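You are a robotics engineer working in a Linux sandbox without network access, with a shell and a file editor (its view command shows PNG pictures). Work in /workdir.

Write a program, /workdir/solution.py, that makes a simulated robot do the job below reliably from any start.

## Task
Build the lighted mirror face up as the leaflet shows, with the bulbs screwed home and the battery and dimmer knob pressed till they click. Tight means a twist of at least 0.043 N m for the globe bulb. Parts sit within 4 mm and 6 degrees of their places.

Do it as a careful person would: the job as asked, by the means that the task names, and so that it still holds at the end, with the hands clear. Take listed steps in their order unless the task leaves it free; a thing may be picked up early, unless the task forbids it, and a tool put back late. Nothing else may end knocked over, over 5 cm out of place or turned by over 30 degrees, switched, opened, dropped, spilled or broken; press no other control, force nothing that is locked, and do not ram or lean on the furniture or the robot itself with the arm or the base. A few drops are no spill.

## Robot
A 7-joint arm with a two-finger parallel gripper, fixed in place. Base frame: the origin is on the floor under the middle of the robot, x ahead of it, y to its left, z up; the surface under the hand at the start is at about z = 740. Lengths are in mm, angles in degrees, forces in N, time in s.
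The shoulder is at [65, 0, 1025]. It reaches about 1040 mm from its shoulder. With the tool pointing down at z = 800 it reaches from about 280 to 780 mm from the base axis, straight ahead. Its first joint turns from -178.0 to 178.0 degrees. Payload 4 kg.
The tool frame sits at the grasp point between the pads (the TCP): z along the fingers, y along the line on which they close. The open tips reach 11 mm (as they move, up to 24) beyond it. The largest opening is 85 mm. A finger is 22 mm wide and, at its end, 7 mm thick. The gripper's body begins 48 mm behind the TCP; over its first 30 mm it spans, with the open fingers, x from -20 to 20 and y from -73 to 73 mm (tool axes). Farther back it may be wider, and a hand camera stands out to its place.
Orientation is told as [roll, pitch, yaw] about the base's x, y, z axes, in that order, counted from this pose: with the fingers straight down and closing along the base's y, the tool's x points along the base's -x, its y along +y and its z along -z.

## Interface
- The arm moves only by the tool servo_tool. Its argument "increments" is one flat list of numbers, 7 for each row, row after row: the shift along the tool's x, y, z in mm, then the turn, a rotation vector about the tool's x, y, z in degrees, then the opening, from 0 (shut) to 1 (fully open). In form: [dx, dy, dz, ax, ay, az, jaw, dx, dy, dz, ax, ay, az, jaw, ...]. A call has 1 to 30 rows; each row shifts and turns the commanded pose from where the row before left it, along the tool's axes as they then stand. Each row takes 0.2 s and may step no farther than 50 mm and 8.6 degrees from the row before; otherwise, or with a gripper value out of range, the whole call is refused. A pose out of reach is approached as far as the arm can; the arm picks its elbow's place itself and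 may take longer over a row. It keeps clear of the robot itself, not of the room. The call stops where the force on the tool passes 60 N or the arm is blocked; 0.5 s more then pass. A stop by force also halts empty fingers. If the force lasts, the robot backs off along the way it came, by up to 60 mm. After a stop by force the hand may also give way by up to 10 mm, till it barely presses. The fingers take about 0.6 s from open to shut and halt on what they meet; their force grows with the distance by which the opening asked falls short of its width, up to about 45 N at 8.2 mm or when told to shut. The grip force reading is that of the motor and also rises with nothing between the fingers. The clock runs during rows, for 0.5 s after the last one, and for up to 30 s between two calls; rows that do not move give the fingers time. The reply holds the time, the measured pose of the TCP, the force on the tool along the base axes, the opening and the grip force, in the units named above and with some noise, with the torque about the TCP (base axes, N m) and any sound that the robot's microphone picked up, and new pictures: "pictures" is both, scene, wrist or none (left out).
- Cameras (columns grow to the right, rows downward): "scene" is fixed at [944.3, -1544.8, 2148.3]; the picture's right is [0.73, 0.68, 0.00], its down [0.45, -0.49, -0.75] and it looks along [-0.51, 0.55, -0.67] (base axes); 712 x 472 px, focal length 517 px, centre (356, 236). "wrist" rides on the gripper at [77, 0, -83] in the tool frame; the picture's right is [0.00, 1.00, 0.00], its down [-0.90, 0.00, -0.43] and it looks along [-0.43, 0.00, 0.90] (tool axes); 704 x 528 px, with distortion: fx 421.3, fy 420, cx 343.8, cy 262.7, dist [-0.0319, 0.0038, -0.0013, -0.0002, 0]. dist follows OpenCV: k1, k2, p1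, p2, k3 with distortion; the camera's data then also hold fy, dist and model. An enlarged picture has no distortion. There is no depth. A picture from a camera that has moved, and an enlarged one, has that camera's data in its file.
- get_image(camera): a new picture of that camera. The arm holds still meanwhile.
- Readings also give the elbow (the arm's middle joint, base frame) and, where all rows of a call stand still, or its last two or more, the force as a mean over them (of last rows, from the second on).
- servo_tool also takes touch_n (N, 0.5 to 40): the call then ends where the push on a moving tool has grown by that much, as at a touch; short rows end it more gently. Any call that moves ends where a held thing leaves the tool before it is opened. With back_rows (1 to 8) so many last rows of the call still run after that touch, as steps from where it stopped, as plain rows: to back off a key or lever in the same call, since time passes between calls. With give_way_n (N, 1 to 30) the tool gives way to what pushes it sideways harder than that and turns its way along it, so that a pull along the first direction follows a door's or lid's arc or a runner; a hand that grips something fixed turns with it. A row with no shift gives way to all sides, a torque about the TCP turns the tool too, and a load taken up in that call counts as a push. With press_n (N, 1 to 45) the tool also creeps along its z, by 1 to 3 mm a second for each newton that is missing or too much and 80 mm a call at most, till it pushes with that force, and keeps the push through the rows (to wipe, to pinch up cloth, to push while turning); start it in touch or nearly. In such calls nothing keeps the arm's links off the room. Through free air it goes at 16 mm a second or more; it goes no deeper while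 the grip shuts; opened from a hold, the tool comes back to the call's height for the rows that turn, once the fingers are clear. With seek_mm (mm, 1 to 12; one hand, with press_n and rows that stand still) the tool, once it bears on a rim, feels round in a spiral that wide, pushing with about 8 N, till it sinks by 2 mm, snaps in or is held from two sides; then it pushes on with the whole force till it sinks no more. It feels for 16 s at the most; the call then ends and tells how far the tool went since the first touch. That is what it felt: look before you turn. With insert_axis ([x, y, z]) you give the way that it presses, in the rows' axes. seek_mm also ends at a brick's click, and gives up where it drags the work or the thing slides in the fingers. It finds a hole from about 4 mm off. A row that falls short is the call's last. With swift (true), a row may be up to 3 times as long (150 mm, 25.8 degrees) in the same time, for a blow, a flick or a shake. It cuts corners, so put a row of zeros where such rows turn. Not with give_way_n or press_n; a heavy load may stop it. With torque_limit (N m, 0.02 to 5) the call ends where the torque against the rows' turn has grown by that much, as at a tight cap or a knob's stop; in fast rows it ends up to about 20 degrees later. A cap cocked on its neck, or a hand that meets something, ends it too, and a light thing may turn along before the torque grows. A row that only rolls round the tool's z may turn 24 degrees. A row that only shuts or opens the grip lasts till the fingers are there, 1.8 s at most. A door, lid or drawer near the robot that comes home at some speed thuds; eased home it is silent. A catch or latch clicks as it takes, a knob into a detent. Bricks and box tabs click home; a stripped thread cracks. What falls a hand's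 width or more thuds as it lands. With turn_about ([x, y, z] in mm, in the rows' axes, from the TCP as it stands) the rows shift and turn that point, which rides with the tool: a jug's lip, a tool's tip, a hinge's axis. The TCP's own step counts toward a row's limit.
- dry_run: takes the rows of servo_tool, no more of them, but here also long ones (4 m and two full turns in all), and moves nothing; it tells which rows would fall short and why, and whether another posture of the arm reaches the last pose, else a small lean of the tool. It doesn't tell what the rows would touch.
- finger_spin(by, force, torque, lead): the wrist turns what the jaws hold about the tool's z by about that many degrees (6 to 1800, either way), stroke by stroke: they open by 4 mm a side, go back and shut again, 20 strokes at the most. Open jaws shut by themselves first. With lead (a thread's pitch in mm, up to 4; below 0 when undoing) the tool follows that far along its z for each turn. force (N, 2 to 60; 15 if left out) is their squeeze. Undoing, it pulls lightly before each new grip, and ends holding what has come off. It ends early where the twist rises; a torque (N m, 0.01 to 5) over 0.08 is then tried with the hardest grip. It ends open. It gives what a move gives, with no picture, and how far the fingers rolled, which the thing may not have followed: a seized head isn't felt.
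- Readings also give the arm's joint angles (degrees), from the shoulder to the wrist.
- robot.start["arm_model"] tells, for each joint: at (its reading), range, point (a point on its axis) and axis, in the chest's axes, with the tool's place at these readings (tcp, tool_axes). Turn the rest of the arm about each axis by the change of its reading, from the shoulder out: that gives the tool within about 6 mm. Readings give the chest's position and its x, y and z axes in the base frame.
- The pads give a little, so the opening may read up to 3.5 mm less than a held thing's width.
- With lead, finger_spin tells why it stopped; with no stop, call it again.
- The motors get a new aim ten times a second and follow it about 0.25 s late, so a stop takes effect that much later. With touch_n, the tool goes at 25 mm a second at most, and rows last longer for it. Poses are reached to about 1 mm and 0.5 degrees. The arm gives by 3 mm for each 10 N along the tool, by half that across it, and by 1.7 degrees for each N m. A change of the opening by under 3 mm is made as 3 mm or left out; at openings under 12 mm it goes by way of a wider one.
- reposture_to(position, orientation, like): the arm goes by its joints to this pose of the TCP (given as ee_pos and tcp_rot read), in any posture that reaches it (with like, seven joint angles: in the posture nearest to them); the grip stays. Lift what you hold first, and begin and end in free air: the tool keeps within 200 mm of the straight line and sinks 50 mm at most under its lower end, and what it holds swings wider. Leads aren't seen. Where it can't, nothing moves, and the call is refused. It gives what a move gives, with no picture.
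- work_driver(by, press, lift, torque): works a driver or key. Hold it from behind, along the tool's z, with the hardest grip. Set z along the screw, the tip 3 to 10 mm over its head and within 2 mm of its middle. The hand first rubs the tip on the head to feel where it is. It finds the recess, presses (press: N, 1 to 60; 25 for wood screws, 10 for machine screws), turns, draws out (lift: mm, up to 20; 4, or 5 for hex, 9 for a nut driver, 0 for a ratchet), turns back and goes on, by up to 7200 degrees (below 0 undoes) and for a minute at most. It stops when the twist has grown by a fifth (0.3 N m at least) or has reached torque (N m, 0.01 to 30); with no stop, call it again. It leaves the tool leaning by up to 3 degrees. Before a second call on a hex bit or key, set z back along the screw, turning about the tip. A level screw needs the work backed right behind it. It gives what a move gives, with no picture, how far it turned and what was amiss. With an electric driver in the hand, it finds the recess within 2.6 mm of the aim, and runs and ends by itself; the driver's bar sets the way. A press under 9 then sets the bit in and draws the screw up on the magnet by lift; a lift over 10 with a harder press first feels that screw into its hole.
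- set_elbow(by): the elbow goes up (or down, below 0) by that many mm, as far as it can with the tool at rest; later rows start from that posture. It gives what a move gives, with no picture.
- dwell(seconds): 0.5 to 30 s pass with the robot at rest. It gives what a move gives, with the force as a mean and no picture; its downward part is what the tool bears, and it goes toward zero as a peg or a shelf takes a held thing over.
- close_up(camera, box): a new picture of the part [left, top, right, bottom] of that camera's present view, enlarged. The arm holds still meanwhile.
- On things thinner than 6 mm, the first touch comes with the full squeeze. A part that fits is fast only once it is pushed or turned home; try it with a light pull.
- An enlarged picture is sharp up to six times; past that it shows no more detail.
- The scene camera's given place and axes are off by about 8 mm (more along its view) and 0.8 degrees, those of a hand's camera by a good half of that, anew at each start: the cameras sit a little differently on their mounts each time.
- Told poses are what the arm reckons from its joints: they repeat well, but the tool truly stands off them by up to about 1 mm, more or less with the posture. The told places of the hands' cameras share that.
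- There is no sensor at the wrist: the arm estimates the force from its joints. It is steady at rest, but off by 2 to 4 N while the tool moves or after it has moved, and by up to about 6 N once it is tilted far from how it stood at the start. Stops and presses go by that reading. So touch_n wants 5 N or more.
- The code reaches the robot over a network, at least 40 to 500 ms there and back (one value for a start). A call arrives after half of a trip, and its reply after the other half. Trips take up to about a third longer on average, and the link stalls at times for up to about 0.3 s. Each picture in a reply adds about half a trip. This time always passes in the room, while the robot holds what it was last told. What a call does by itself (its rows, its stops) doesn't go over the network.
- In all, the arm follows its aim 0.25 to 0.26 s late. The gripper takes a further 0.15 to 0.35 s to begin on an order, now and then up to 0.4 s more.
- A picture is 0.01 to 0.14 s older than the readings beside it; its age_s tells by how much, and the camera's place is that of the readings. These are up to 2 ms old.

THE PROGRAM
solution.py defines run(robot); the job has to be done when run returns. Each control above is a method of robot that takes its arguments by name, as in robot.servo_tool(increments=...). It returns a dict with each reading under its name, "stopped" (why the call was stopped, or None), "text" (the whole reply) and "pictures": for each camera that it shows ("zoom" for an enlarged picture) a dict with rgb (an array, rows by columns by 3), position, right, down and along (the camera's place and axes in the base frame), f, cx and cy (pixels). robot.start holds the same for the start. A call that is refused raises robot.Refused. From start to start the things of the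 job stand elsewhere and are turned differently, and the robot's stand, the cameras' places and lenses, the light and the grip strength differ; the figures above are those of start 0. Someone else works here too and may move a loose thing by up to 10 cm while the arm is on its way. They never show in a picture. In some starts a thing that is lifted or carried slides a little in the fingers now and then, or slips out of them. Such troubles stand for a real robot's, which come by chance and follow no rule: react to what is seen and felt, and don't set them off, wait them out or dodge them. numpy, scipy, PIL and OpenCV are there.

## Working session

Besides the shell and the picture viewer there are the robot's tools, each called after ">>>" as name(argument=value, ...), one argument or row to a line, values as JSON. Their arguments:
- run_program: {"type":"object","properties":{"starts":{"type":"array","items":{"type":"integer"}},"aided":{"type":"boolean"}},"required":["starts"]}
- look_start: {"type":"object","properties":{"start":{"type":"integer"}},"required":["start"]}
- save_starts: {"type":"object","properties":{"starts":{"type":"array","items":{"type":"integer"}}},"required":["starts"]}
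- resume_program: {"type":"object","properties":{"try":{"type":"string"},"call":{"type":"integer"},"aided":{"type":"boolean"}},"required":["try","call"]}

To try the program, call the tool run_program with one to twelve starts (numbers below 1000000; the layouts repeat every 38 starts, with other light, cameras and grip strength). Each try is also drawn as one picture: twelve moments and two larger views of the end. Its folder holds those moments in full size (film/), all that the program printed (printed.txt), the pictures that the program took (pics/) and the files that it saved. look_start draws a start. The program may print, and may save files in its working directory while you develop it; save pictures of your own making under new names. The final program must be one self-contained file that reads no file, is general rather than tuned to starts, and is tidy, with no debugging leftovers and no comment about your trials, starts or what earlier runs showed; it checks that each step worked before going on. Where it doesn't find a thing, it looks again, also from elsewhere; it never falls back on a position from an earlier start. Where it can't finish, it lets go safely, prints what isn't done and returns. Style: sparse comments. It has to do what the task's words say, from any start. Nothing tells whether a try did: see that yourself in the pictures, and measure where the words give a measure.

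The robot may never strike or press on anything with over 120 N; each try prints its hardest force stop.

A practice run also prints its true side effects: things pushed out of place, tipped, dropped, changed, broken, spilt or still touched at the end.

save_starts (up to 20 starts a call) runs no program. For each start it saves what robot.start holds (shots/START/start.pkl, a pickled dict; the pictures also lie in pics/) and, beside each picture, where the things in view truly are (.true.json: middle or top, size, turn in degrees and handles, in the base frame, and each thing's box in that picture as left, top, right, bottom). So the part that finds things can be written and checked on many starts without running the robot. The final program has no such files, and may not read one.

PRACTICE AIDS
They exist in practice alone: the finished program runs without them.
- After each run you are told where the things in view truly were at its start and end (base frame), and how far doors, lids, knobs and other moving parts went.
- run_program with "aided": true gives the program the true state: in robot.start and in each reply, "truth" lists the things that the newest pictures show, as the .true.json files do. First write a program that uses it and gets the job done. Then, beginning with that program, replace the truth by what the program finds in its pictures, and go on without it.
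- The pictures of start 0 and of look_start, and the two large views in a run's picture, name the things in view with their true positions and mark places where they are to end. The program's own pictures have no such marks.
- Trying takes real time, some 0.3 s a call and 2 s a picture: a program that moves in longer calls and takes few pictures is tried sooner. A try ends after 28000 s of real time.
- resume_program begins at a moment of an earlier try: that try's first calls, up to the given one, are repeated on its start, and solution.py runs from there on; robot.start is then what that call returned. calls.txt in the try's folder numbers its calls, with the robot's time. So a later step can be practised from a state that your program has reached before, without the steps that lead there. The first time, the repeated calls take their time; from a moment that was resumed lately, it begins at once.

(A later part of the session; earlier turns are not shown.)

```bash
cd /workdir && cat src/c_vision.py src/d_arm.py src/e_find.py
```

```text
# ---------------------------------------------------------------- seeing

def camera_pose(picture):
    axes = np.array([picture['right'], picture['down'], picture['along']], float).T
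    return Pose(picture['position'], Rotation.from_matrix(axes).as_matrix())


class Camera:
    """The wrist camera's told place on the tool, and the correction found for it."""

    def __init__(self, mount):
        self.mount, self.correction, self.doubt = mount, Pose(), 5


class View:
    def __init__(self, picture, camera, width):
        self.camera, self.width, self.told = camera, width, camera_pose(picture)
        self.tool = self.told @ camera.mount.inverse()
        self.rgb = picture['rgb']
        self.focal = np.array([picture['f'], picture.get('fy', picture['f'])])
        self.centre = np.array([picture['cx'], picture['cy']]) - 0.5
        self.lens = np.array(picture.get('dist', np.zeros(5)), float)
        self.mask_fingers(camera.doubt)

    @property
    def pose(self):
        return self.told @ self.camera.correction

    def project(self, points, pose=None):
        q = (pose or self.pose).local(points)
        depth = np.maximum(q[..., 2], 1)
        x, y = np.clip(q[..., 0] / depth, -2, 2), np.clip(q[..., 1] / depth, -2, 2)
        k1, k2, p1, p2, k3 = self.lens
        r = x * x + y * y
        g = 1 + r * (k1 + r * (k2 + r * k3)) + 2 * (p1 * y + p2 * x)
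        return np.stack([x * g + p2 * r, y * g + p1 * r], -1) * self.focal + self.centre

    def cast(self, pixels, z):
        """Where these pixels' rays meet the level z."""
        flat = cv2.undistortPoints(((pixels - self.centre) / self.focal).reshape(-1, 1, 2), np.eye(3), self.lens)[:, 0]
        rays = np.c_[flat, np.ones(len(flat))] @ self.pose.R.T
        return self.pose.p + rays * (z - self.pose.p[2]) / np.minimum(rays[:, 2:], -1e-3)

    def frames(self, point, margin=0):
        uv = self.project(point)
        return (uv > -margin).all() and (uv < np.add(self.rgb.shape[1::-1], margin)).all()

    def scale(self, point):
        return self.focal[0] / max(self.pose.local(point)[2], 50)

    def mask_fingers(self, margin):
        mask = np.zeros(self.rgb.shape[:2], np.uint8)
        mask[3:-3, 3:-3] = 1
        corners = np.array(list(product((-1, 1), repeat=3)))
        for side in (1, -1):
            spheres = finger(self.width, side)
            for part in (spheres[:44], spheres[42:46], spheres[44:][spheres[44:, 2] > -50]):
                points = (part[:, None, :3] + corners * (part[:, 3, None, None] + margin)).reshape(-1, 3)
                cv2.fillConvexPoly(mask, cv2.convexHull(self.project(self.tool(points)).astype(np.int32)), 0)
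        self.clear = mask.astype(bool)

    def pixel(self, uv):
        rows, columns = self.rgb.shape[:2]
        return np.clip(uv[..., 1] + 0.5, 0, rows - 1).astype(int), np.clip(uv[..., 0] + 0.5, 0, columns - 1).astype(int)

    def colours(self, points):
        pixels = self.pixel(self.project(points))
        return self.rgb[pixels][self.clear[pixels]].astype(float)

    def slopes(self, blur):
        """Colour gradients along x and y, relative to the brightness nearby."""
        image = cv2.GaussianBlur(self.rgb.astype(np.float32), (0, 0), blur)
        level = cv2.GaussianBlur(image.mean(2), (0, 0), 3)[..., None] + 50
        return [cv2.Sobel(image, -1, dx, 1 - dx) * (blur / 8) / level for dx in (1, 0)]

    @cached_property
    def sharp(self):
        return np.dstack(self.slopes(0.8)).astype(np.float16)

    @cached_property
    def grain(self):
        """Per pixel, the edge direction doubled, as a complex number that is small where there is no clear edge."""
        gx, gy = self.slopes(1.1)
        xx, yy, xy = (gx * gx).sum(2), (gy * gy).sum(2), (gx * gy).sum(2)
        field = np.dstack([xx - yy, 2 * xy]) / (xx + yy + 0.025 ** 2)[..., None]
        return cv2.GaussianBlur(field, (0, 0), 0.8).view(np.complex64)[..., 0] * self.clear

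    def trace(self, pose, curve):
        """Pixels and normals of a curve."""
        uv = self.project(pose(curve[:, 0]))
        along = unit(self.project(pose(curve[:, 0] + 0.05 * curve[:, 1])) - uv)
        return uv, along[:, ::-1] * (1, -1)

    def edges(self, uv, normals, reach):
        """Along each normal the likeliest edge within about `reach` pixels: its offset and its clearness, 0 to 1."""
        steps = np.arange(-np.ceil(2 * reach + 1), np.ceil(2 * reach + 1.1), 0.5)
        spots = uv[:, None] + normals[:, None] * steps[:, None]
        corner = np.floor(spots)
        share, g = spots - corner, 0
        for offset in product((0, 1), repeat=2):
            g = g + self.sharp[self.pixel(corner + offset)] * np.prod(np.where(offset, share, 1 - share), -1)[..., None]
        nx, ny = normals.T[:, :, None, None]
        across, along = norm(g[..., :3] * nx + g[..., 3:] * ny), norm(g[..., :3] * ny - g[..., 3:] * nx)
        a, b, c = across[:, :-2], across[:, 1:-1], across[:, 2:]
        strength = np.maximum(b - 1.5 * along[:, 1:-1], 0) * ((b >= a) & (b > c))
        clearness = strength ** 2 / (strength ** 2 + 0.02 ** 2)
        offsets = steps[1:-1] + 0.25 * (a - c) / np.minimum(a - 2 * b + c, -1e-9)
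        best = np.arange(len(uv)), (clearness * strength ** 0.25 * np.exp(-0.5 * (steps[1:-1] / reach) ** 2)).argmax(1)
        return np.clip(offsets[best], -99, 99), clearness[best]


def shown(thing, view, others=()):
    curve = thing.outline(view.pose.p, others)
    return curve[view.clear[view.pixel(view.project(thing.pose(curve[:, 0])))]]


def scan(thing, views, shifts, others=()):
    """How well the thing's outline meets the views' edges after each of these small shifts, up to 1."""
    total, seen, most = 0, 0, 1
    for view in views:
        curve = thing.outline(view.pose.p, others)
        uv, normals = view.trace(thing.pose, curve)
        drift = np.array([view.trace(thing.pose.moved(axis), curve)[0] - uv for axis in (X, Y, Z)], np.float32)
        pixels = view.pixel(np.tensordot(shifts.astype(np.float32), drift, 1) + uv.astype(np.float32))
        total = total + (view.grain[pixels] @ np.conj((normals @ [1, 1j]) ** 2).astype(np.complex64)).real
        seen, most = seen + view.clear[pixels].sum(1), max(most, len(curve))
    return total / np.maximum(seen, 0.7 * most)


def sightings(shape, view, places, floor, stance=Pose()):
    """The spots, best first, within 30 mm of these places where the shape's outline scores above `floor`."""
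    found = []
    for place in places:
        if view.frames(place.p, 30 * view.scale(place.p)):
            shifts, pose = grid(31, np.clip(2.4 / view.scale(place.p), 1, 2)) @ place.R.T, place @ stance
            scores = scan(Thing(shape, pose), [view], shifts)
            found += [(scores[i], pose.moved(shifts[i])) for i in np.argsort(-scores)[:60] if scores[i] > floor]
    kept = []
    for score, pose in sorted(found, key=lambda f: -f[0]):
        if all(norm(pose.p - other.p) > 14 for _, other in kept):
            kept.append((score, pose))
    return kept


def grid(reach, step):
    ticks = np.arange(-(reach // step), reach // step + 1) * step
    return np.array(list(product(ticks, ticks, [0])), float)


def matches(thing, view, curve, reach):
    uv, normals = view.trace(thing.pose, curve)
    offsets, clearness = view.edges(uv, normals, reach)
    return uv + normals * offsets[:, None], normals, clearness


def fit(thing, views, shift, spin, others=(), reach=2.5, free_camera=False):
    """Pull the thing's outline onto the edges within about `reach` mm.

    `shift` and `spin` say how far it is likely to be off, along and about its own axes.
    """
    start, camera = thing.pose, views[0].camera
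    spread = np.r_[np.broadcast_to(shift, 3), np.broadcast_to(spin, 3), [5, 5, 5, 1, 1, 1] * free_camera]
    x = np.zeros(len(spread))

    def settle(x):
        d = x * spread
        thing.pose = start @ Pose(d[:3], turn(d[3:6]))
        if free_camera:
            camera.correction = Pose(d[6:9], turn(d[9:]))

    def misses(x):
        settle(x)
        return np.concatenate([((view.project(thing.pose(curve[:, 0])) - spots) * normals).sum(1) * weights
                               for view, curve, spots, normals, weights in pairs] + [0.5 * x])

    for stage, share in enumerate((1, 0.7, 0.5, 0.3, 0.2, 0.15)):
        if stage in (0, 3):
            curves = [shown(thing, view, others) for view in views]
        pairs = []
        for view, curve in zip(views, curves):
            pixels = max(reach * share * view.scale(thing.pose.p), 1.2)
            spots, normals, clearness = matches(thing, view, curve, pixels)
            miss = ((view.project(thing.pose(curve[:, 0])) - spots) * normals).sum(1)
            pairs.append((view, curve, spots, normals, np.sqrt(clearness / (1 + (1.5 * miss / pixels) ** 2))))
        x = least_squares(misses, x, max_nfev=3).x
        settle(x)
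    return agreement(thing, views, others)


def support(thing, views, others=(), slack=0.25):
    """For each visible point of the thing's outline, how well it lies on an edge, 0 to 1."""
    shares = []
    for view in views:
        pixels = 0.6 + slack * view.scale(thing.pose.p)
        offsets, clearness = view.edges(*view.trace(thing.pose, shown(thing, view, others)), pixels)
        shares.append(clearness * np.exp(-0.5 * (offsets / pixels) ** 2))
    return np.concatenate(shares)


def agreement(thing, views, others=(), slack=0.25):
    shares = support(thing, views, others, slack)
    return shares.sum() / max(len(shares), 30)


# ---------------------------------------------------------------- the arm

SHOULDER = np.array([60, 0, 1025])
UPPER_ARM, FOREARM, WRIST_TO_TCP = 421, 314, 309.5


def roll(pose):
    """About what the last joint reads at this pose."""
    return wrap(heading_and_tilt(pose.R)[0] - bearing(pose.back(WRIST_TO_TCP).p - SHOULDER))


def ease(pose):
    """How far the pose is from the limits of reach and wrist bend, in about degrees; below 0 it is beyond them."""
    span = pose.back(WRIST_TO_TCP).p - SHOULDER
    length = norm(span)
    room = min(UPPER_ARM + FOREARM - 2 - length, length - 285) / 2
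    if room < 0:
        return room
    bend = np.degrees(np.arccos((FOREARM ** 2 + length ** 2 - UPPER_ARM ** 2) / (2 * FOREARM * length)))
    forearm = turn(bend * unit(np.cross(Z, span))) @ span
    return min(room, 115 - angle(forearm, pose.R[:, 2]))


class Arm:
    def __init__(self, robot):
        self.robot, self.jaw, self.clicked = robot, 85, False
        self.note(robot.start)

    def note(self, reply):
        R = Rotation.from_euler('xyz', reply['tcp_rot'], degrees=True).as_matrix() @ np.diag([-1, 1, -1])
        self.reply, self.pose, self.width = reply, Pose(reply['ee_pos'], R), reply['grip_width']
        sounds = str(reply.get('heard'))
        if 'snap' in sounds or 'pop' in sounds:
            self.clicked = sounds.rfind('snap') > sounds.rfind('pop')
        return reply

    def rows(self, path, step, sweep, start=None):
        rows, here = [], start or self.pose
        for goal in path:
            shift, spin = goal.p - here.p, turn_of(here.R.T @ goal.R)
            n = int(max(norm(shift) / step, norm(spin) / sweep)) + 1
            rows += [[*(shift / n @ here.R @ turn(spin * k / n)), *(spin / n), self.jaw / 85] for k in range(n)]
            here = goal
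        return rows

    def send(self, rows, **options):
        for i in range(0, len(rows), 30):
            reply = self.note(self.robot.servo_tool(increments=np.ravel(rows[i:i + 30]).tolist(), **options))
            if reply['stopped'] or 'out of reach' in reply['text']:
                return False
        return True

    def move(self, *path, step=45, sweep=8, start=None, **options):
        """Go through these poses in straight lines; tells whether it got to the end."""
        return self.send(self.rows(path, step, sweep, start), **options)

    def stay(self, count=1, **options):
        return self.send([[0] * 6 + [self.jaw / 85]] * count, **options)

    @property
    def holding(self):
        return self.width > self.jaw + 1.5

    def grip(self, jaw):
        self.jaw = jaw
        self.stay()

    def reaches(self, path):
        rows = self.rows(path, 400, 45)
        if len(rows) > 30:
            return False
        try:
            return 'every row is in reach' in self.robot.dry_run(increments=np.ravel(rows).tolist())['text']
        except self.robot.Refused:
            return False

    def glides(self, goal, rise):
        """Arched paths to the goal, turning the hand one way round or the other, the likelier first."""
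        (h0, tilt0), (h1, tilt1) = heading_and_tilt(self.pose.R), heading_and_tilt(goal.R)
        now = self.reply['joint angles'][6]
        now += wrap(roll(self.pose) - now)
        ends = [roll(goal)] + [roll(goal) - np.sign(roll(goal)) * 360] * int(abs(roll(goal)) > 130)
        for end in sorted(ends, key=lambda e: abs(e) + abs(e - now) / 4):
            sweep = end - now + wrap(h1 - h0 - end + now)
            n = int(max(norm(goal.p - self.pose.p) / 70, abs(sweep) / 25, norm(tilt1 - tilt0) / 15, 3 * (rise > 0))) + 1
            yield [Pose(self.pose.p + t * (goal.p - self.pose.p) + rise * min(1, 4 * t, 4 - 4 * t) * Z,
                        turn(tilt0 + t * (tilt1 - tilt0)) @ hand(h0 + t * sweep)) for t in np.arange(1, n + 1) / n]


# ---------------------------------------------------------------- finding things

TABLE = 740
CELLS = list(product(range(-510, 600, 60), range(-210, 340, 60)))
ON_RIM = [Pose(10.5 * Z, turn(yaw * Z) @ turn(90 * X)) for yaw in range(0, 180, 15)]


def mat_middle(views):
    """Roughly where the teal mat lies within reach, or None."""
    for view in views:
        r, g, b = cv2.GaussianBlur(view.rgb, (0, 0), 1).astype(float).transpose(2, 0, 1)
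        pixels = np.argwhere((g > 1.12 * r + 4) & (b > 0.98 * r) & (b < 1.15 * g))[:, ::-1]
        if len(pixels) > 100:
            spots = view.cast(pixels, TABLE)
            spots = spots[norm(spots[:, :2]) < 1000]
            if len(spots) > 100:
                return np.percentile(spots, (5, 95), axis=0).mean(0)


def disc(centre, r, R=np.eye(3)):
    return np.concatenate([circle(k * r, 0 * Z, int(20 * k))[:, 0] for k in (0.3, 0.65, 1)]) @ R.T + centre


def find_housing(view, level):
    """The housing, told by its pattern of dark sockets on white."""
    below = view.cast(view.centre[None], level)[0]
    sockets = []
    for _, pose in sightings(SOCKET, view, [Pose(below + cell) for cell in grid(360, 60)], 0.4):
        body, around = view.colours(disc(pose(11 * Z), 6)), view.colours(pose(circle(19, 0 * Z)[:, 0]))
        if len(body) and len(around) and np.median(body) < 0.55 * np.median(around.min(1)):
            sockets.append(pose.p)
    sockets, model, guesses = np.array(sockets[:14]), np.c_[SOCKETS, np.zeros(6)], []
    for (a, b), (m, n) in product(combinations(sockets, 2), product(model, model)):
        if abs(norm(b - a) / max(norm(n - m), 1) - 1) < 0.08:
            R = turn((bearing(b - a) - bearing(n - m)) * Z)
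            pose = Pose((a + b - R @ (m + n)) / 2, R)
            misses = norm(pose(model)[:, None] - sockets).min(1)
            if (misses < 9).sum() >= 4 and R[:, 1] @ (pose.p - SHOULDER) > 0:
                guesses.append((np.minimum(misses, 9).sum(), pose))
    for _, pose in sorted(guesses, key=lambda g: g[0])[:3]:
        housing = Thing(HOUSING, pose)
        if fit(housing, [view], 10, (1, 1, 3), reach=6) > 0.5:
            return housing


def find_large(shape, views, hint, reach, yaws, others):
    """The best match of a large outline around `hint`, with its agreement."""
    views = sorted(views, key=lambda view: -len(shown(Thing(shape, hint), view)))[:6]
    shifts, best = grid(30, 2), (-1, hint)
    for cell, yaw in product(grid(reach, 60), yaws):
        place = Pose(hint.p + cell, turn(yaw * Z) @ hint.R)
        scores = scan(Thing(shape, place), views, shifts)
        best = max(best, (scores.max(), place.moved(shifts[scores.argmax()])), key=lambda b: b[0])
    thing = Thing(shape, best[1])
    fit(thing, views, 4, 1, others, reach=4)
    return thing, agreement(thing, views, others, 0.8)


def coloured_like(shape, pose, view):
    """Bulbs are evenly light, the knob is evenly dark, the battery is blue, and a ring's rim is golden."""
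    spots = {KNOB: disc(8 * Z, 9), BATTERY: np.r_[disc((27, 0, 8), 6), disc((-27, 0, 8), 6)]}.get(shape, disc(0, 13))
    colours = view.colours(pose(spots))
    if len(colours) < 10:
        return False
    typical, (dim, bright) = np.median(colours, 0), np.percentile(colours.mean(1), (15, 85))
    light = dim > max(100, 0.65 * bright) and typical.min() > 0.6 * typical.max()
    dark = bright < min(170, 1.6 * dim + 8) and typical.min() > 0.5 * typical.max()
    golden = np.mean(colours[:, 2] < 0.33 * colours[:, 0]) > 0.35
    return {BULB: light, KNOB: dark, BATTERY: blue(typical), RING: golden if abs(pose.R[2, 2]) < 0.5 else not light}[shape]


def blue(rgb):
    return (rgb[..., 2] > 1.3 * rgb[..., 0] + 5) & (rgb[..., 2] > 1.13 * rgb[..., 1] + 3)


def guesses(shape, view, frame, cells, stance=Pose()):
    """Scored poses at which one picture suggests this kind of part, on a floor 6 mm above `frame` or on `frame` itself."""
    if shape is BATTERY:
        mask = cv2.morphologyEx(blue(cv2.blur(view.rgb, (3, 3))).astype(np.uint8), cv2.MORPH_CLOSE, np.ones((5, 5)))
        blobs, _ = cv2.findContours(cv2.dilate(mask * view.clear, np.ones((3, 3))), cv2.RETR_EXTERNAL, cv2.CHAIN_APPROX_NONE)
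        for blob in filter(lambda b: cv2.contourArea(b) > 150, blobs):
            middle, sides, yaw = cv2.minAreaRect(view.cast(blob[:, 0], frame.p[2] + 20)[:, :2].astype(np.float32))
            if min(sides) > 20 and max(sides) < 110:
                yield sides[0] * sides[1], Pose((*middle, frame.p[2] + 13), turn((yaw + 90 * (sides[1] > sides[0])) * Z))
    else:
        places = [frame @ Pose((*cell, 31 if shape is BULB else 12)) for cell in cells]
        yield from sightings(GLOBE if shape is BULB else shape, view, places, 0.48 if stance in ON_RIM else 0.55, stance)


def best_views(thing, views, others):
    views = [view for view in views if view.frames(thing.pose.p, 10)]
    return sorted(views, key=lambda v: -len(shown(thing, v, others)) * v.scale(thing.pose.p))[:4]


def neck_score(bulb, views):
    """Evidence for the neck where it sticks out beside the globe: edges around it, the globe's colour within."""
    total = 0
    for view in views:
        eye = bulb.pose.local(view.pose.p)
        curve = np.concatenate([BULB.edges[::2], BULB.solids[1].silhouette(eye)])
        curve = curve[norm(np.cross(curve[:, 0], unit(eye))) > 20]
        uv, normals = view.trace(bulb.pose, curve)
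        total += (view.grain[view.pixel(uv)] @ np.conj((normals @ [1, 1j]) ** 2)).real
        rim = unit(curve[:, 0] - np.outer(curve[:, 0] @ unit(eye), unit(eye))) * 16.5
        inner, outer = (view.pixel(view.project(bulb.pose(points))) for points in (rim, curve[:, 0] * (0.8, 0.8, 0.97)))
        change = norm(view.rgb[inner].astype(float) - view.rgb[outer]) / (norm(view.rgb[inner].astype(float)) + 30)
        total -= (np.clip(4 * change - 0.3, 0, 1) * view.clear[outer]).sum()
    return total


def cap_score(bulb, views):
    """Evidence for the cap: the picture is busy wherever it would show."""
    cap, total = np.concatenate([circle(4.5, -z * Z, 8)[:, 0] for z in range(24, 35, 2)]), 0
    for view in views:
        eye = unit(bulb.pose.local(view.pose.p))
        pixels = view.pixel(view.project(bulb.pose(cap[(norm(np.cross(cap, eye)) > 22) | (cap @ eye > 0)])))
        slope = norm(view.sharp[pixels].astype(float))
        total += ((slope ** 2 / (slope ** 2 + 0.025 ** 2) - 0.4) * view.clear[pixels]).sum()
    return total


def evidence(thing, views, others, slack=0.25):
    return (support(thing, views, others, slack) - 0.3).sum()


def best_fit(shape, poses, views, others, reach):
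    """Slide the shape from each of these poses onto the edges; the one that ends up best."""
    shifts, tries = grid(reach, 1), [Thing(shape, pose) for pose in poses]
    for attempt in tries:
        attempt.pose = attempt.pose.moved(shifts[(scan(attempt, views, shifts, others) - 0.003 * norm(shifts)).argmax()])
    tries = sorted(tries, key=lambda t: -evidence(t, views, others, 1))[:2]
    for attempt in tries:
        spin = 0.5 if shape in (GLOBE, BULB) and attempt.pose.R[2, 2] > 0.99 else 6
        fit(attempt, views, 2, (spin, spin, 6 if shape is BATTERY else 0.01), others)
    best = max(tries, key=lambda t: evidence(t, views, others))
    if shape in (GLOBE, BULB):
        return best.pose
    level = Thing(shape, Pose(best.pose.p, turn(bearing(best.pose.R[:, 0]) * Z)))
    fit(level, views, 2, (0.01, 0.01, 2 if shape is BATTERY else 0.01), others)
    say('   level', shape.name, best.pose.p, angle(best.pose.R[:, 2], Z), evidence(best, views, others), evidence(level, views, others), len(support(best, views, others)))
    return (level if evidence(level, views, others) > 0.85 * evidence(best, views, others) else best).pose


def refine(thing, views, others, reach, depth):
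    """Fit a small part that is within about `reach` mm sideways and `depth` mm in height of its pose."""
    others, poses = [t for t in others if t is not thing], [thing.pose.moved(z * Z) for z in range(-depth, depth + 1, 3)]
    if thing.shape is BULB:
        centre, reach = best_fit(GLOBE, [Pose(pose.p) for pose in poses], views, others, reach).p, 5
        poses = [Pose(centre + z * Z, R) for R in bulb_turns(centre, views, others) for z in (0, -4)]
    thing.pose = best_fit(thing.shape, poses, views, others, reach)
    return confirmed(thing, views, others)


def bulb_turns(centre, views, others):
    """The likeliest ways for a bulb to point, given the centre of its globe."""
    for thing in others:
        if thing.shape is TRAY and norm(np.add(TRAY_HOLES, 22 * Z) - thing.pose.local(centre)).min() < 7:
            return [np.eye(3)]
    bulbs = [Thing(BULB, Pose(centre, turn(a * Z) @ turn(tilt * Y)))
             for tilt in (68, 98, 145, 165) for a in range(0, 360, 8)]
    bulbs.sort(key=lambda b: -neck_score(b, views) - cap_score(b, views) / 2)
    cap_up, lying = [b.pose.R for b in bulbs[:3] if b.pose.R[2, 2] < -0.5], [b for b in bulbs if b.pose.R[2, 2] > -0.5][:8]
    way = bearing(max(lying, key=lambda b: evidence(b, views, others, 0.6)).pose.R[:, 2])
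    return cap_up + [turn(way * Z) @ turn(tilt * Y) for tilt in (68, 84, 100, 120)]


def confirmed(thing, views, others):
    score = agreement(thing, views, others)
    return score * (score > 0.42) * any(coloured_like(thing.shape, thing.pose, view) for view in views)


def find_small(shape, views, floors, known):
    """Parts of this kind that are not among the known things, the clearest first."""
    found, hints = [], [(*g, view) for view in views for floor in floors for g in guesses(shape, view, *floor)]
    for _, pose, view in sorted(hints, key=lambda hint: -hint[0]):
        others = known + [thing for _, thing in found]
        ray = np.linspace(pose.p, view.pose.p, 60)
        if coloured_like(shape, pose, view) and all(
                norm(ray - t.pose.p).min() > 17 if t.shape in KIT else t.distance(ray[1:]).min() > 0 for t in others):
            thing = Thing(shape, pose)
            score = refine(thing, best_views(thing, views, others), others, 14, 15 if shape is BULB else 3)
            if score and all((t.shape is TRAY or thing.gap(t) > -5) and norm(t.pose.p - thing.pose.p) > 24 for t in others):
                found.append((score, thing))
    return [thing for _, thing in sorted(found, key=lambda f: -f[0])]
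```

```bash
cd /workdir && cat src/f_bench.py
```

```text
# ---------------------------------------------------------------- moving and looking about the bench

SURVEY = [(-300, -20), (-190, -150), (10, -150), (190, -130), (380, -130), (400, 110), (220, 130)]
OUTSKIRTS = [(-30, 140), (-270, 150), (-480, 100), (-480, -150), (540, -130), (540, 100), (450, 280), (280, 290)]


class Bench:
    def __init__(self, robot):
        self.robot, self.arm = robot, Arm(robot)
        self.camera = Camera(self.arm.pose.inverse() @ camera_pose(robot.start['pictures']['wrist']))
        self.things, self.loose, self.built, self.held = [], [], [], None
        self.table, self.dropped, self.blocked, self.failed_grips = TABLE, False, [], set()

    def but(self, *excluded):
        return [thing for thing in self.things if thing not in excluded]

    def gaps(self, poses, width, things, load=None):
        """For each tool pose, the least distance of the hand and its load from these things and the table."""
        spheres = gripper(width)
        if load:
            spheres = np.r_[spheres, np.c_[load.pose(load.shape.spheres[:, :3]), load.shape.spheres[:, 3]]]
        points = np.array([pose(spheres[:, :3]) for pose in poses])
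        least = (points[..., 2] - spheres[:, 3]).min(1) - self.table
        for thing in things:
            near = norm(points - thing.pose.p) < thing.shape.size + spheres[:, 3] + 40
            distances = np.full(near.shape, np.inf)
            distances[near] = thing.distance(points[near])
            least = np.minimum(least, (distances - spheres[:, 3]).min(1))
        return least

    def route(self, goal, then=()):
        """A clear path to the goal from which the poses `then` are in reach too, or None."""
        width = max(self.arm.width, self.arm.jaw)
        needed = min(25, self.gaps([self.arm.pose, goal], width, self.things, self.held).min() - 3)
        for rise in (0, 50, 110, 180):
            for path in self.arm.glides(goal, rise):
                halves = [Pose((a.p + b.p) / 2, b.R) for a, b in zip([self.arm.pose, *path], path)]
                if self.gaps(path + halves, width, self.things, self.held).min() > needed:
                    if self.arm.reaches([*path, *then]):
                        return path

    def travel(self, *goals):
        """Go to the first of these poses that has a clear path."""
        for goal in goals:
            path = self.route(goal)
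            if path:
                return self.follow(*path)
        raise Trouble('no clear path')

    def follow(self, *path, **options):
        if not self.arm.move(*path, **options):
            raise Trouble(self.arm.reply['stopped'] or 'a pose was out of reach')

    def snap(self):
        return View(self.robot.get_image(camera='wrist')['pictures']['wrist'], self.camera, self.arm.width)

    def aimed(self, spot, R, distance, rise=0.12):
        """The tool pose with these axes whose camera sees the spot a little above the picture's middle."""
        mount = self.camera.mount
        return Pose(spot - R @ (mount.p + distance * mount.R @ (0, -rise, 1)), R)

    def roomy(self, poses):
        return [p for p in poses if ease(p) > 3 and self.gaps([p], 85, self.things, self.held)[0] > 25]

    def look(self, spot, distance, swivel=0, lean=25):
        """A picture of the spot from above, or None if there is no place to take it from."""
        out = bearing(spot - SHOULDER)
        poses = [self.aimed(spot, hand(out + swivel, lean + more, out), distance * farther)
                 for farther in (1, 1.2) for more in (0, 10, 20, -12, 30)]
        for pose in self.roomy(poses)[:3]:
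            path = self.route(pose)
            if path:
                self.follow(*path)
                return self.snap()

    def close_looks(self, spot, thing):
        """Two pictures, from side by side, of a small thing at this spot."""
        out = bearing(spot - SHOULDER)
        around = disc(spot + 8 * Z, 16)
        for distance, swivel, lean in product((210, 260, 330), (0, -50, 50), (15, 28, 40, 52, 2)):
            middle = self.aimed(spot, hand(out + swivel, lean, out), distance)
            pair = sorted([middle.moved(s * 0.21 * distance * middle.R[:, 1]) for s in (1, -1)],
                          key=lambda p: norm(p.p - self.arm.pose.p))
            sight = np.concatenate([np.linspace(around, p(self.camera.mount.p), 24)[2:] for p in pair])
            if len(self.roomy(pair)) < 2 or any(t.distance(sight).min() < 0 for t in self.things if t is not thing):
                continue
            path = self.route(pair[0], pair[1:])
            if path:
                self.follow(*path)
                first = self.snap()
                self.follow(pair[1])
                return [first, self.snap()]
        raise Trouble(f'no view of the {thing.shape.name}')

    def seek_housing(self):
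        pictures = self.robot.start['pictures']
        guess = mat_middle([View(pictures[name], self.camera, 85) for name in ('scene', 'wrist')])
        spots = [r * toward(a) + TABLE * Z for a in range(-150, 180, 25) for r in (450, 680)]
        guess = self.arm.pose.p * (1, 1, 0) + TABLE * Z if guess is None else guess
        for spot in [guess, *sorted(spots, key=lambda s: norm(s - guess))]:
            view = self.look(spot, 400)
            housing = view and find_housing(view, TABLE + 46)
            if housing:
                return housing, view
        raise Trouble('the housing was not found')

    def explore(self):
        """Find the housing, calibrate the camera on it, and map what stands around it."""
        self.housing, first = self.seek_housing()
        self.housing.pose.R = turn(bearing(self.housing.pose.R[:, 0]) * Z)
        say('housing', self.housing.pose.p, bearing(self.housing.pose.R[:, 0]))
        self.things, self.loose = [self.housing], []
        stances = (300, 80, 12), (290, 20, 35), (280, -30, 0), (300, -85, 20)
        views = [self.look(self.housing.pose.p, *stance) for stance in stances]
        views = [first, *filter(None, views)]
        for reach in (9, 4, 2):
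            score = fit(self.housing, views, 10, (0.01, 0.01, 3), reach=reach, free_camera=True)
        if abs(self.housing.pose.p[2] - 46 - TABLE) < 3:
            self.housing.pose.p[2] = TABLE + 46
            for reach in (4, 2):
                score = fit(self.housing, views, (2, 2, 0.01), (0.01, 0.01, 1), reach=reach, free_camera=True)
        say('calibrated', score, self.housing.pose.p, self.camera.correction.p, turn_of(self.camera.correction.R))
        if score < 0.5 or len(views) < 4:
            raise Trouble('the camera could not be calibrated')
        self.camera.doubt, self.table = 0.6, self.housing.pose.p[2] - 46
        for view in views:
            view.mask_fingers(self.camera.doubt)
        self.frame = Pose(self.housing.pose.p * (1, 1, 0) + self.table * Z, self.housing.pose.R)
        self.things.append(Thing(LEAFLET, self.frame @ Pose((0, 140, 0), turn(60 * X))))
        views += self.survey(SURVEY)
        self.things.pop()
        self.tray = self.locate(TRAY, views, (255, 35, 21), 0, (-2, 0, 2))
        self.things.append(Thing(BOARD, self.tray.pose))
        self.locate(LEAFLET, views, (-20, 160, 3), 60, range(-12, 13, 2))
        self.pane = self.locate(PANE, views, (-295, -25, 33), 0, range(-4, 5, 2))
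        self.take_stock([first, *views[-len(SURVEY):]])
        for shape in KIT:
            while self.missing(shape) and self.search(shape, self.arm.pose.p, 1):
                pass

    def stock(self, shape):
        return [thing for thing in self.loose if thing.shape is shape]

    def missing(self, shape):
        return KIT[shape] - sum(thing.shape is shape for thing in [*self.things, self.held] if thing)

    def forget(self, thing):
        self.things.remove(thing)
        self.loose.remove(thing)

    def take_stock(self, views):
        """Bring the loose parts up to date with these pictures."""
        floors = [(self.frame, CELLS)]
        if self.dropped:
            floors += [(top.pose.moved(-6 * Z), grid(120, 60)[:, :2]) for top in (self.housing, self.pane)]
        for thing in list(self.loose):
            plain = [v for v in views if len(shown(thing, v, self.things)) > 0.8 * len(thing.outline(v.pose.p))]
            if plain and support(thing, plain, self.things, 1.5).mean() < 0.45:
                say('gone', self.told(thing))
                self.forget(thing)
        for shape in KIT:
            self.add_missing(shape, views, floors)
        if self.dropped:
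            self.add_missing(RING, views, [(*floor, stance) for floor in floors for stance in ON_RIM])

    def add_missing(self, shape, views, floors):
        if self.missing(shape):
            found = find_small(shape, views, floors, self.things)[:self.missing(shape)]
            self.things += found
            self.loose += found
            say('found', *[self.told(t) for t in found])

    def search(self, shape, near, rounds):
        """Look around, from `near` outward, until one more part of this kind is known; tells whether it is."""
        near, wanted, views = self.frame.local(near)[:2], len(self.stock(shape)) + 1, []
        for swivel in (25, -45, 70)[:rounds]:
            for spot in sorted([near, near + (0, 50), *SURVEY, *OUTSKIRTS], key=lambda s: norm(s - near)):
                views = views[-1:] + self.survey([spot], swivel)
                self.take_stock(views)
                if len(self.stock(shape)) >= wanted:
                    return True
        return False

    def track(self, host, views, load=None, spin=0.01):
        """Follow a small shift of the housing or tray; tells whether it was seen."""
        parts, shifts = self.built * (host is self.housing), grid(5, 0.5)
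        others, whole = [*self.but(host, *parts), *filter(None, [load])], Assembly(host, parts)
        whole.pose = whole.pose.moved(shifts[scan(whole, views, shifts, others).argmax()])
        score = fit(whole, views, (1, 1, 0.01), (0.01, 0.01, spin), others, reach=1.2)
        say('track', host.shape.name, score, whole.pose.p - host.pose.p)
        if score < 0.35:
            return False
        self.displace(host, whole.pose)
        firm = Assembly(host, [part for part in parts if part.shape is BULB])
        fit(firm, views, (0.7, 0.7, 0.01), 0.01, others + [part for part in parts if part.shape is not BULB], reach=1.2)
        say('   firm', firm.pose.p - host.pose.p, self.told(firm), bearing(firm.pose.R[:, 0]))
        self.displace(host, firm.pose)
        return True

    def displace(self, host, pose):
        change, host.pose = pose @ host.pose.inverse(), pose
        for part in self.built * (host is self.housing):
            part.pose = change @ part.pose

    def overviews(self, thing, distance):
        looks = [self.look(thing.pose((x, -30, 0)), distance, swivel) for x, swivel in ((35, -20), (-35, 20))]
        if not any(looks):
            raise Trouble(f'no view of the {thing.shape.name}')
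        return list(filter(None, looks))

    def refind(self, host):
        """Measure the housing or tray from above, wherever it has got to."""
        views = self.overviews(host, 360)
        if not self.track(host, views, spin=1):
            top = self.pane if host is self.housing and self.pane in self.built else host
            seen, score = find_large(top.shape, views, top.pose, 120, range(-30, 31, 3), [])
            if score > 0.4:
                self.displace(host, Pose((*seen.pose.p[:2], host.pose.p[2]), turn(bearing(seen.pose.R[:, 0]) * Z)))
            if not self.track(host, self.overviews(host, 300), spin=1):
                raise Trouble(f'the {host.shape.name} was not found again')

    def survey(self, spots, swivel=0):
        return list(filter(None, [self.look(self.frame((*spot, 0)), 365, swivel) for spot in spots]))

    def level(self, thing, z, views):
        """Fit a flat thing that is known to lie level at this height."""
        thing.pose = Pose((*thing.pose.p[:2], z), turn(bearing(thing.pose.R[:, 0]) * Z))
        fit(thing, views, (2, 2, 0.01), (0.01, 0.01, 1), self.things)

    def locate(self, shape, views, usual, slope, yaws):
        """Find a large thing, first near where it belongs beside the housing, then with new pictures farther around."""
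        hint = self.frame @ Pose(usual, turn(slope * X))
        for reach in (60, 180):
            thing, score = find_large(shape, views, hint, reach, yaws, self.things)
            say(shape.name, score, self.frame.local(thing.pose.p), turn_of(hint.R.T @ thing.pose.R))
            if score > 0.4:
                if not slope:
                    self.level(thing, hint.p[2], views)
                self.things.append(thing)
                return thing
            views = views + self.survey([np.add(usual[:2], d) for d in ((-90, -40), (90, -40))], 30)
        raise Trouble(f'the {shape.name} was not found')
```

```bash
cd /workdir && cat src/g_handler.py
```

```text
# ---------------------------------------------------------------- picking up and putting down

# Width between the pads, and how far the TCP stays behind the part's origin.
GRIPS = {BATTERY: (45, 17.5), RING: (35, 20), KNOB: (26, 20), BULB: (37.6, 9)}
STANDOFF, HOVER = 45, 28
CUP, CUP_HEIGHT = 22, 39.4


class Hold:
    """A way to hold a part: the tool's pose in the part's frame, with the pads closing along the part's y."""

    def __init__(self, width, height, lean, side, cost, level=0):
        R = hand(side, lean)
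        self.tool, self.width, self.cost = Pose(level * Z - height * R[:, 2], R), width, cost


def holds(shape, leans, sides=(0, 180), ups=(0, 2.5)):
    width, height = GRIPS[shape]
    return [Hold(width, height + up, lean, side, lean / 6 + up / 2 + 2 * (shape is BULB and side == 0 and lean > 0))
            for lean in leans for side in sides for up in ups + (6,) * (shape is BULB)]


def any_holds(shape):
    return holds(shape, {BULB: (0, 22, 45, 68, 90, 112), RING: (0, 12, 24, 36, 48, 58)}.get(shape, (0, 12, 24, 36)))


def askew_holds(leans):
    """Holds on a bulb's globe in which the pads don't close square to its axis."""
    ways = [(lean, side, abs(toward(lean)[1] * toward(side)[1])) for lean, side in product(leans, range(0, 360, 14))]
    return [Hold(GRIPS[BULB][0], height, lean, side, height / 3 + 12 * askew)
            for lean, side, askew in ways for height in (11, 17) if 0.1 < askew < 0.48]


def cap_holds():
    return [Hold(13.4, height, lean, side, 20, -37) for height, lean, side in product((15, 19), (68, 90), (0, 180))]


def spun(shape, pose):
    """The poses in which the part looks the same."""
    flips, spins = (0, 180) if shape is RING else (0,), range(0, 360, 180 if shape is BATTERY else 15)
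    return [pose @ Pose(R=turn(flip * X) @ turn(spin * Z)) for flip in flips for spin in spins]


def strain(tool):
    """A cost for poses near the arm's limits."""
    return max(0, 18 - ease(tool)) / 3 + max(0, abs(roll(tool)) - 100) / 15 + angle(tool.R[:, 2], -Z) / 25


def alike(a, b):
    return norm(a.p - b.p) < 12 and norm(turn_of(a.R.T @ b.R)) < 10


def reachable(*tools):
    return all(ease(tool) > 0 for tool in tools) and abs(roll(tools[0])) < 165


class Handler(Bench):
    def landings(self, shape, tool_in_part, width, goals, things):
        """The tool poses that bring the part to one of these goals, with their costs, the best first."""
        tools = [(pose @ tool_in_part, goal) for goal in goals for pose in spun(shape, goal)]
        tools = [(tool, goal) for tool, goal in tools
                 if tool.R[2, 2] < -0.3 and reachable(tool, tool.moved((HOVER + 10) * Z))]
        if not tools:
            return []
        gaps = self.gaps([tool.moved(4 * Z) for tool, _ in tools], width + 9, things)
        return sorted([(strain(tool) - min(gap, 16) / 3, tool, goal) for (tool, goal), gap in zip(tools, gaps) if gap > 1],
                      key=lambda landing: landing[0])

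    def approaches(self, thing, hold, things):
        """The tool poses and openings from which the part can be taken this way, with their costs."""
        tools = [pose @ hold.tool for pose in spun(thing.shape, thing.pose)]
        tools = [tool for tool in tools
                 if tool.R[2, 2] < -0.4 and reachable(tool, tool.back(STANDOFF), tool.moved(STANDOFF * Z))]
        found = []
        for spare in (15, 8) if tools else ():
            jaw = hold.width + spare
            lowest = np.minimum(self.gaps(tools, hold.width, things), self.gaps(tools, jaw, [*things, thing]))
            beside = np.min([self.gaps([tool.back(d).moved(4 * Z) for tool in tools], jaw, things) for d in (0, 14, 30)], 0)
            found += [(hold.cost + strain(tool) - min(gap, 7) - spare / 5, tool, jaw)
                      for tool, low, gap in zip(tools, lowest, beside) if low > 0.7 and gap > 1.5]
        return found

    def plans(self, thing, ways, goals, things=None):
        """Grasps that can bring the part to one of these goals: (cost, hold, tool pose, opening), the best first."""
        things, found = [t for t in things or self.things if t is not thing], []
        for hold in ways:
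            approaches = self.approaches(thing, hold, things)
            landings = approaches and self.landings(thing.shape, hold.tool, hold.width, goals, things)
            found += [(cost + landings[0][0], hold, tool, jaw) for cost, tool, jaw in approaches if landings]
        return sorted(found, key=lambda plan: plan[0])

    def inspect(self, thing):
        """Measure a loose part anew from close by."""
        views = self.close_looks(thing.pose.p, thing)
        if not refine(thing, views, self.things, 16, 6):
            self.forget(thing)
            self.take_stock(views)
            raise Trouble(f'the {thing.shape.name} is not where it was')
        say('inspected', self.told(thing))
        self.take_stock(views)

    def way_out(self, thing, tool, width):
        """Shifts that raise the part, first drawing it from under the pane's edge if need be; None if it is caught."""
        load, others = Thing(thing.shape, tool.inverse() @ thing.pose), self.but(thing)

        def gap(a, b, things=others):
            return self.gaps([tool.moved(shift) for shift in np.linspace(a, b, 14)], width, things, load).min()

        overhead = gap(10 * Z, STANDOFF * Z, [self.pane])
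        if overhead < 3:
            least = min(gap(4 * Z, 4 * Z), 2) - 1
            for distance, up, way in product((15, 30, 50, 80, 120), (4 * Z, 19 * Z), range(0, 360, 15)):
                out = up + distance * self.pane.pose.R @ toward(way)
                top = np.r_[out[:2], 70]
                if gap(out + 4 * Z, top) > 4 and min(gap(4 * Z, up), gap(up, out)) > least:
                    if reachable(tool.moved(out), tool.moved(top)):
                        return [up, out, top]
        return [STANDOFF * Z] if overhead > 0 else None

    def pick(self, thing, plans):
        """Take the part by the first of these plans that has a clear way in and out; tells whether one has."""
        tried = []
        for _, hold, tool, jaw in plans:
            if len(tried) < 8 and not any(alike(tool, other) for other in tried + self.blocked):
                shifts = self.way_out(thing, tool, hold.width)
                path = shifts and self.route(tool.back(STANDOFF), [tool])
                if path:
                    self.arm.jaw = jaw
                    self.follow(*path)
                    self.grasp(thing, hold, tool)
                    say('way out', shifts) if len(shifts) > 1 else None
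                    self.carry(*[self.arm.pose.moved(shift) for shift in shifts], step=15 if len(shifts) == 1 else 5)
                    return True
                tried.append(tool)
                say('NO ROUTE', self.told(thing), tool.R[:, 2], roll(tool), ease(tool), shifts)
        return False

    def grasp(self, thing, hold, tool):
        view, planned = self.snap(), tool @ hold.tool.inverse()
        seen = Thing(thing.shape, planned)
        spin = {BATTERY: (0.5, 0.5, 2), BULB: (1, 1, 0.01)}.get(thing.shape, (0.3, 0.3, 0.01))
        score = fit(seen, [view], (2, 2, 0.7), spin, self.but(thing), reach=3)
        say('pick', self.told(seen), score, 'moved', seen.pose.p - planned.p, 'lean', angle(hold.tool.R[:, 2], -Z), 'jaw', self.arm.jaw, 'roll', roll(tool), 'ease', ease(tool))
        if score < 0.45 or norm(seen.pose.p - planned.p) > 4:
            self.inspect(thing)
            raise Trouble(f'the {thing.shape.name} has moved')
        tool = seen.pose @ hold.tool
        self.follow(tool.back(28))
        self.arm.move(tool, step=5, touch_n=8)
        if norm(self.arm.pose.p - tool.p) > 3:
            self.blocked.append(tool)
            self.back_off()
            self.inspect(thing)
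            raise Trouble(f'the fingers were stopped on their way to the {thing.shape.name}')
        self.held = Thing(thing.shape, self.arm.pose.inverse() @ seen.pose)
        self.held.pose.p[1] = 0
        self.forget(thing)
        self.arm.grip(hold.width - 6.5)
        say('gripped', self.arm.width, self.held.pose.p)
        if abs(self.arm.width - hold.width) > 3:
            self.release()
            raise Trouble(f'the {thing.shape.name} was not gripped')

    def carry(self, *path, **options):
        self.follow(*path, **options)
        if not self.arm.holding:
            raise Trouble(f'the {self.held.shape.name} slipped out')

    def back_off(self, distance=STANDOFF):
        self.arm.move(self.arm.pose.back(distance), step=15)

    def release(self, spare=10):
        """Let go; returns the part at the pose in which it was left."""
        thing, self.held = Thing(self.held.shape, self.arm.pose @ self.held.pose), None
        if self.gaps([self.arm.pose], self.arm.width, self.things) < 2:
            self.arm.move(self.arm.pose.moved(3 * Z))
        self.arm.grip(self.arm.width + spare)
        self.back_off()
        return thing

    def see_held(self, view):
        """Measure how the part sits between the pads; returns it in the base frame."""
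        shape, expected = self.held.shape, view.tool @ self.held.pose
        slides = grid(10, 1)[:, (0, 2, 1)] @ view.tool.R.T
        slide = slides[(scan(Thing(shape, expected), [view], slides) - 0.01 * norm(slides)).argmax()]
        stayed, slid = Thing(shape, expected), Thing(shape, expected.moved(slide))
        loose = 2 if shape is BULB else 0.5
        scores = (fit(stayed, [view], (0.7, 0.5, 0.7), (loose, 1.5, 0.5), reach=1.5),
                  fit(slid, [view], (3, 0.5, 3), (loose, 6, 0.5), reach=3) - 0.08)
        best = (stayed, slid)[np.argmax(scores)]
        say('in hand', self.told(best), np.array(scores), 'change', view.tool.local(best.pose.p) - self.held.pose.p, turn_of(expected.R.T @ best.pose.R))
        if max(scores) > 0.35:
            self.held.pose = view.tool.inverse() @ best.pose
        return Thing(shape, view.tool @ self.held.pose)

    def bring(self, goals, height):
        """Carry the part to `height` over the handiest of these goals; returns that goal, spun to suit the hand."""
        for _, tool, goal in self.can_land(goals)[:12]:
            hover = tool.moved(height * Z)
            lookouts = [self.aimed(goal.p - 12 * Z, tool.R, distance, 0.35) for distance in (175, 205)]
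            lookouts = [pose for pose in lookouts
                        if ease(pose) > 0 and self.gaps([pose], self.arm.width, self.things, self.held) > 15]
            first = [*lookouts, hover.moved(20 * Z)][0]
            path = self.route(first, [hover, tool])
            if path:
                self.carry(*path)
                return tool @ self.held.pose
        raise Trouble(f'no way to put the {self.held.shape.name} in its place')

    def insert(self, host, seats, depth):
        """Lower the held part into one of these seats on `host`, which it enters `depth` mm before it rests."""
        def above(height):
            return (host.pose @ seat).moved(height * Z) @ self.held.pose.inverse()

        for _ in range(3):
            seat = host.pose.inverse() @ self.bring([host.pose @ seat for seat in seats], depth + HOVER)
            views = [self.snap()]
            self.track(host, views, self.see_held(views[0]))
            if not self.arm.reaches([above(depth + HOVER), above(0)]):
                say('REPLAN')
                continue
            self.carry(above(depth + HOVER))
            views.append(self.snap())
            if not self.track(host, views, self.see_held(views[1])):
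                self.refind(host)
                continue
            self.carry(above(depth + 14), step=10)
            short = np.clip(5 - self.gaps([above(0)], self.arm.width, self.things)[0], 0, depth / 3)
            around = [1.5 * toward(bearing(self.arm.pose.R[:, 0]) + a) for a in (180, 0, 120, 300, 240, 60)]
            for offset in (0 * Z, *around, 0 * Z):
                self.carry(above(depth + 5).moved(offset), step=5)
                self.arm.move(above(short - 1).moved(offset), step=3, touch_n=7)
                say('lowered' if not offset.any() else 'PROBED', (self.arm.pose.p - above(0).p), bool(self.arm.reply['stopped']), self.arm.reply['wrist_force'])
                if self.arm.pose.p[2] < above(short + depth / 4).p[2]:
                    break
            if self.arm.holding and self.arm.pose.p[2] > above(depth / 2).p[2]:
                self.arm.stay(10, press_n=9, seek_mm=3, insert_axis=(-Z @ self.arm.pose.R).tolist())
                say('SOUGHT', (self.arm.pose.p - above(0).p), self.arm.reply['stopped'])
            off = self.arm.pose.p - above(0).p
            if self.arm.holding and off[2] < depth / 2 and norm(off[:2]) < 3.5:
                return
            self.carry(self.arm.pose.moved(HOVER * Z), step=10)
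        raise Trouble(f'the {self.held.shape.name} did not go in')

    def cups(self, bulb):
        """Tool poses that set the fingertips on a bulb's globe, with the directions in which they can then slide it."""
        out, leans = bearing(bulb.pose.p - SHOULDER), [(0, 0), (10, 0), *product((20, 30, 40), (0, 40, -40, 52, -52))]
        for heading, (lean, swivel) in product(bearing(self.tray.pose.R[:, 0]) + np.arange(0, 360, 5), leans):
            tool = Pose(bulb.pose.p, hand(heading, lean, out + swivel)).back(CUP_HEIGHT)
            if abs(tool.R[2, 1]) < 0.4 and reachable(tool) and self.gaps([tool], CUP, self.but(bulb)) > 2.5:
                for side, skew in product((0, 180), (0, 24, -24)):
                    yield lean / 2 + abs(skew) + strain(tool), tool, toward(bearing(tool.R[:, 1]) + side + skew)

    def drags(self, bulb):
        """Ways to slide a bulb to where it can be taken: (tool pose, shift), the best first."""
        others, found = self.but(bulb), []
        least = [min(bulb.gap(thing), 2) - 1.5 for thing in others]
        for cost, tool, along in self.cups(bulb):
            for shift in np.outer(range(10, 160, 10), along):
                moved, poses = Thing(BULB, bulb.pose.moved(shift)), [tool.moved(shift), tool.moved(shift).back(STANDOFF)]
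                blocked = any(moved.gap(thing) < gap for thing, gap in zip(others, least))
                if blocked or not reachable(*poses) or self.gaps(poses, CUP, others).min() < 2.5:
                    break
                room = min(thing.distance(moved.pose.p + 25 * Z) for thing in others if thing.shape is not BOARD)
                found.append((cost + norm(shift) / 8 - min(room, 60), tool, shift))
        for ways in (any_holds(BULB), askew_holds((20, 35, 50, 68, 90))):
            useless = []
            for _, tool, shift in sorted(found, key=lambda drag: drag[0]):
                if all(norm(shift - other) > 9 for other in useless):
                    if self.plans(Thing(BULB, bulb.pose.moved(shift)), ways, self.free_spots(BULB), others):
                        yield tool, shift
                    else:
                        useless.append(shift)

    def drag(self, bulb):
        for tool, shift in islice(self.drags(bulb), 6):
            path = self.route(tool.back(STANDOFF), [tool, tool.moved(shift)])
            if path:
                say('drag', shift @ self.frame.R, angle(tool.R[:, 2], -Z))
                self.arm.jaw = CUP
                self.follow(*path)
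                self.follow(tool.back(8), step=15)
                self.arm.move(tool.back(-3), step=2, touch_n=5)
                pressing = self.arm.pose.back(-2)
                say('cupped', tool.local(self.arm.pose.p), self.arm.reply['stopped'], self.arm.reply['wrist_force'])
                self.arm.move(pressing, pressing.moved(shift), step=4, touch_n=18)
                say('dragged', tool.moved(shift).local(self.arm.pose.p), self.arm.reply['stopped'], self.arm.reply['wrist_force'])
                bulb.pose = bulb.pose.moved((self.arm.pose.p - tool.p) * (1, 1, 0))
                self.arm.move(self.arm.pose.back(6), step=2)
                self.back_off()
                self.inspect(bulb)
                return bulb

    def free_holes(self):
        seats = [Pose(np.add(hole, 22 * Z)) for hole in TRAY_HOLES]
        return [seat for seat in seats if all(t.distance(self.tray.pose(seat.p[None])) > 24 for t in self.loose)]

    def free_spots(self, shape, anyhow=False):
        """Resting poses on open stretches of the mat; a bulb's globe faces the robot unless any way will do."""
        spots = self.frame([(u, v, 25) for u in range(190, 400, 20) for v in range(-140, -60, 20)])
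        room = np.min([t.distance(spots) for t in [self.tray, *self.loose]], 0)
        spots = spots[np.argsort(norm(spots - SHOULDER) / 40 - np.minimum(room, 70))[:3]]
        if shape is not BULB:
            return [Pose(spot - 11 * Z, self.frame.R) for spot in spots]
        ways = product(range(0, 360, 45), (68, 98)) if anyhow else product((-40, 0, 40), [68])
        return [Pose(spot, turn((bearing(SHOULDER - spot) + way) * Z) @ turn(tilt * Y))
                for way, tilt in ways for spot in spots]

    def can_land(self, goals):
        return self.landings(self.held.shape, self.held.pose.inverse(), self.arm.width, goals, self.things)

    def lay_down(self):
        spots = self.free_spots(self.held.shape)
        goal = self.bring(spots if self.can_land(spots) else self.free_spots(self.held.shape, anyhow=True), HOVER)
        self.see_held(self.snap())
        tool = goal @ self.held.pose.inverse()
        self.carry(tool.moved(8 * Z), step=20)
        self.arm.move(tool.moved(-1.5 * Z), step=3, touch_n=5)
        return self.leave()

    def stand_in_tray(self):
        self.insert(self.tray, self.free_holes(), 13)
        return self.leave()

    def leave(self):
        thing = self.release()
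        self.things.append(thing)
        self.loose.append(thing)
        self.inspect(thing)
        return thing
```

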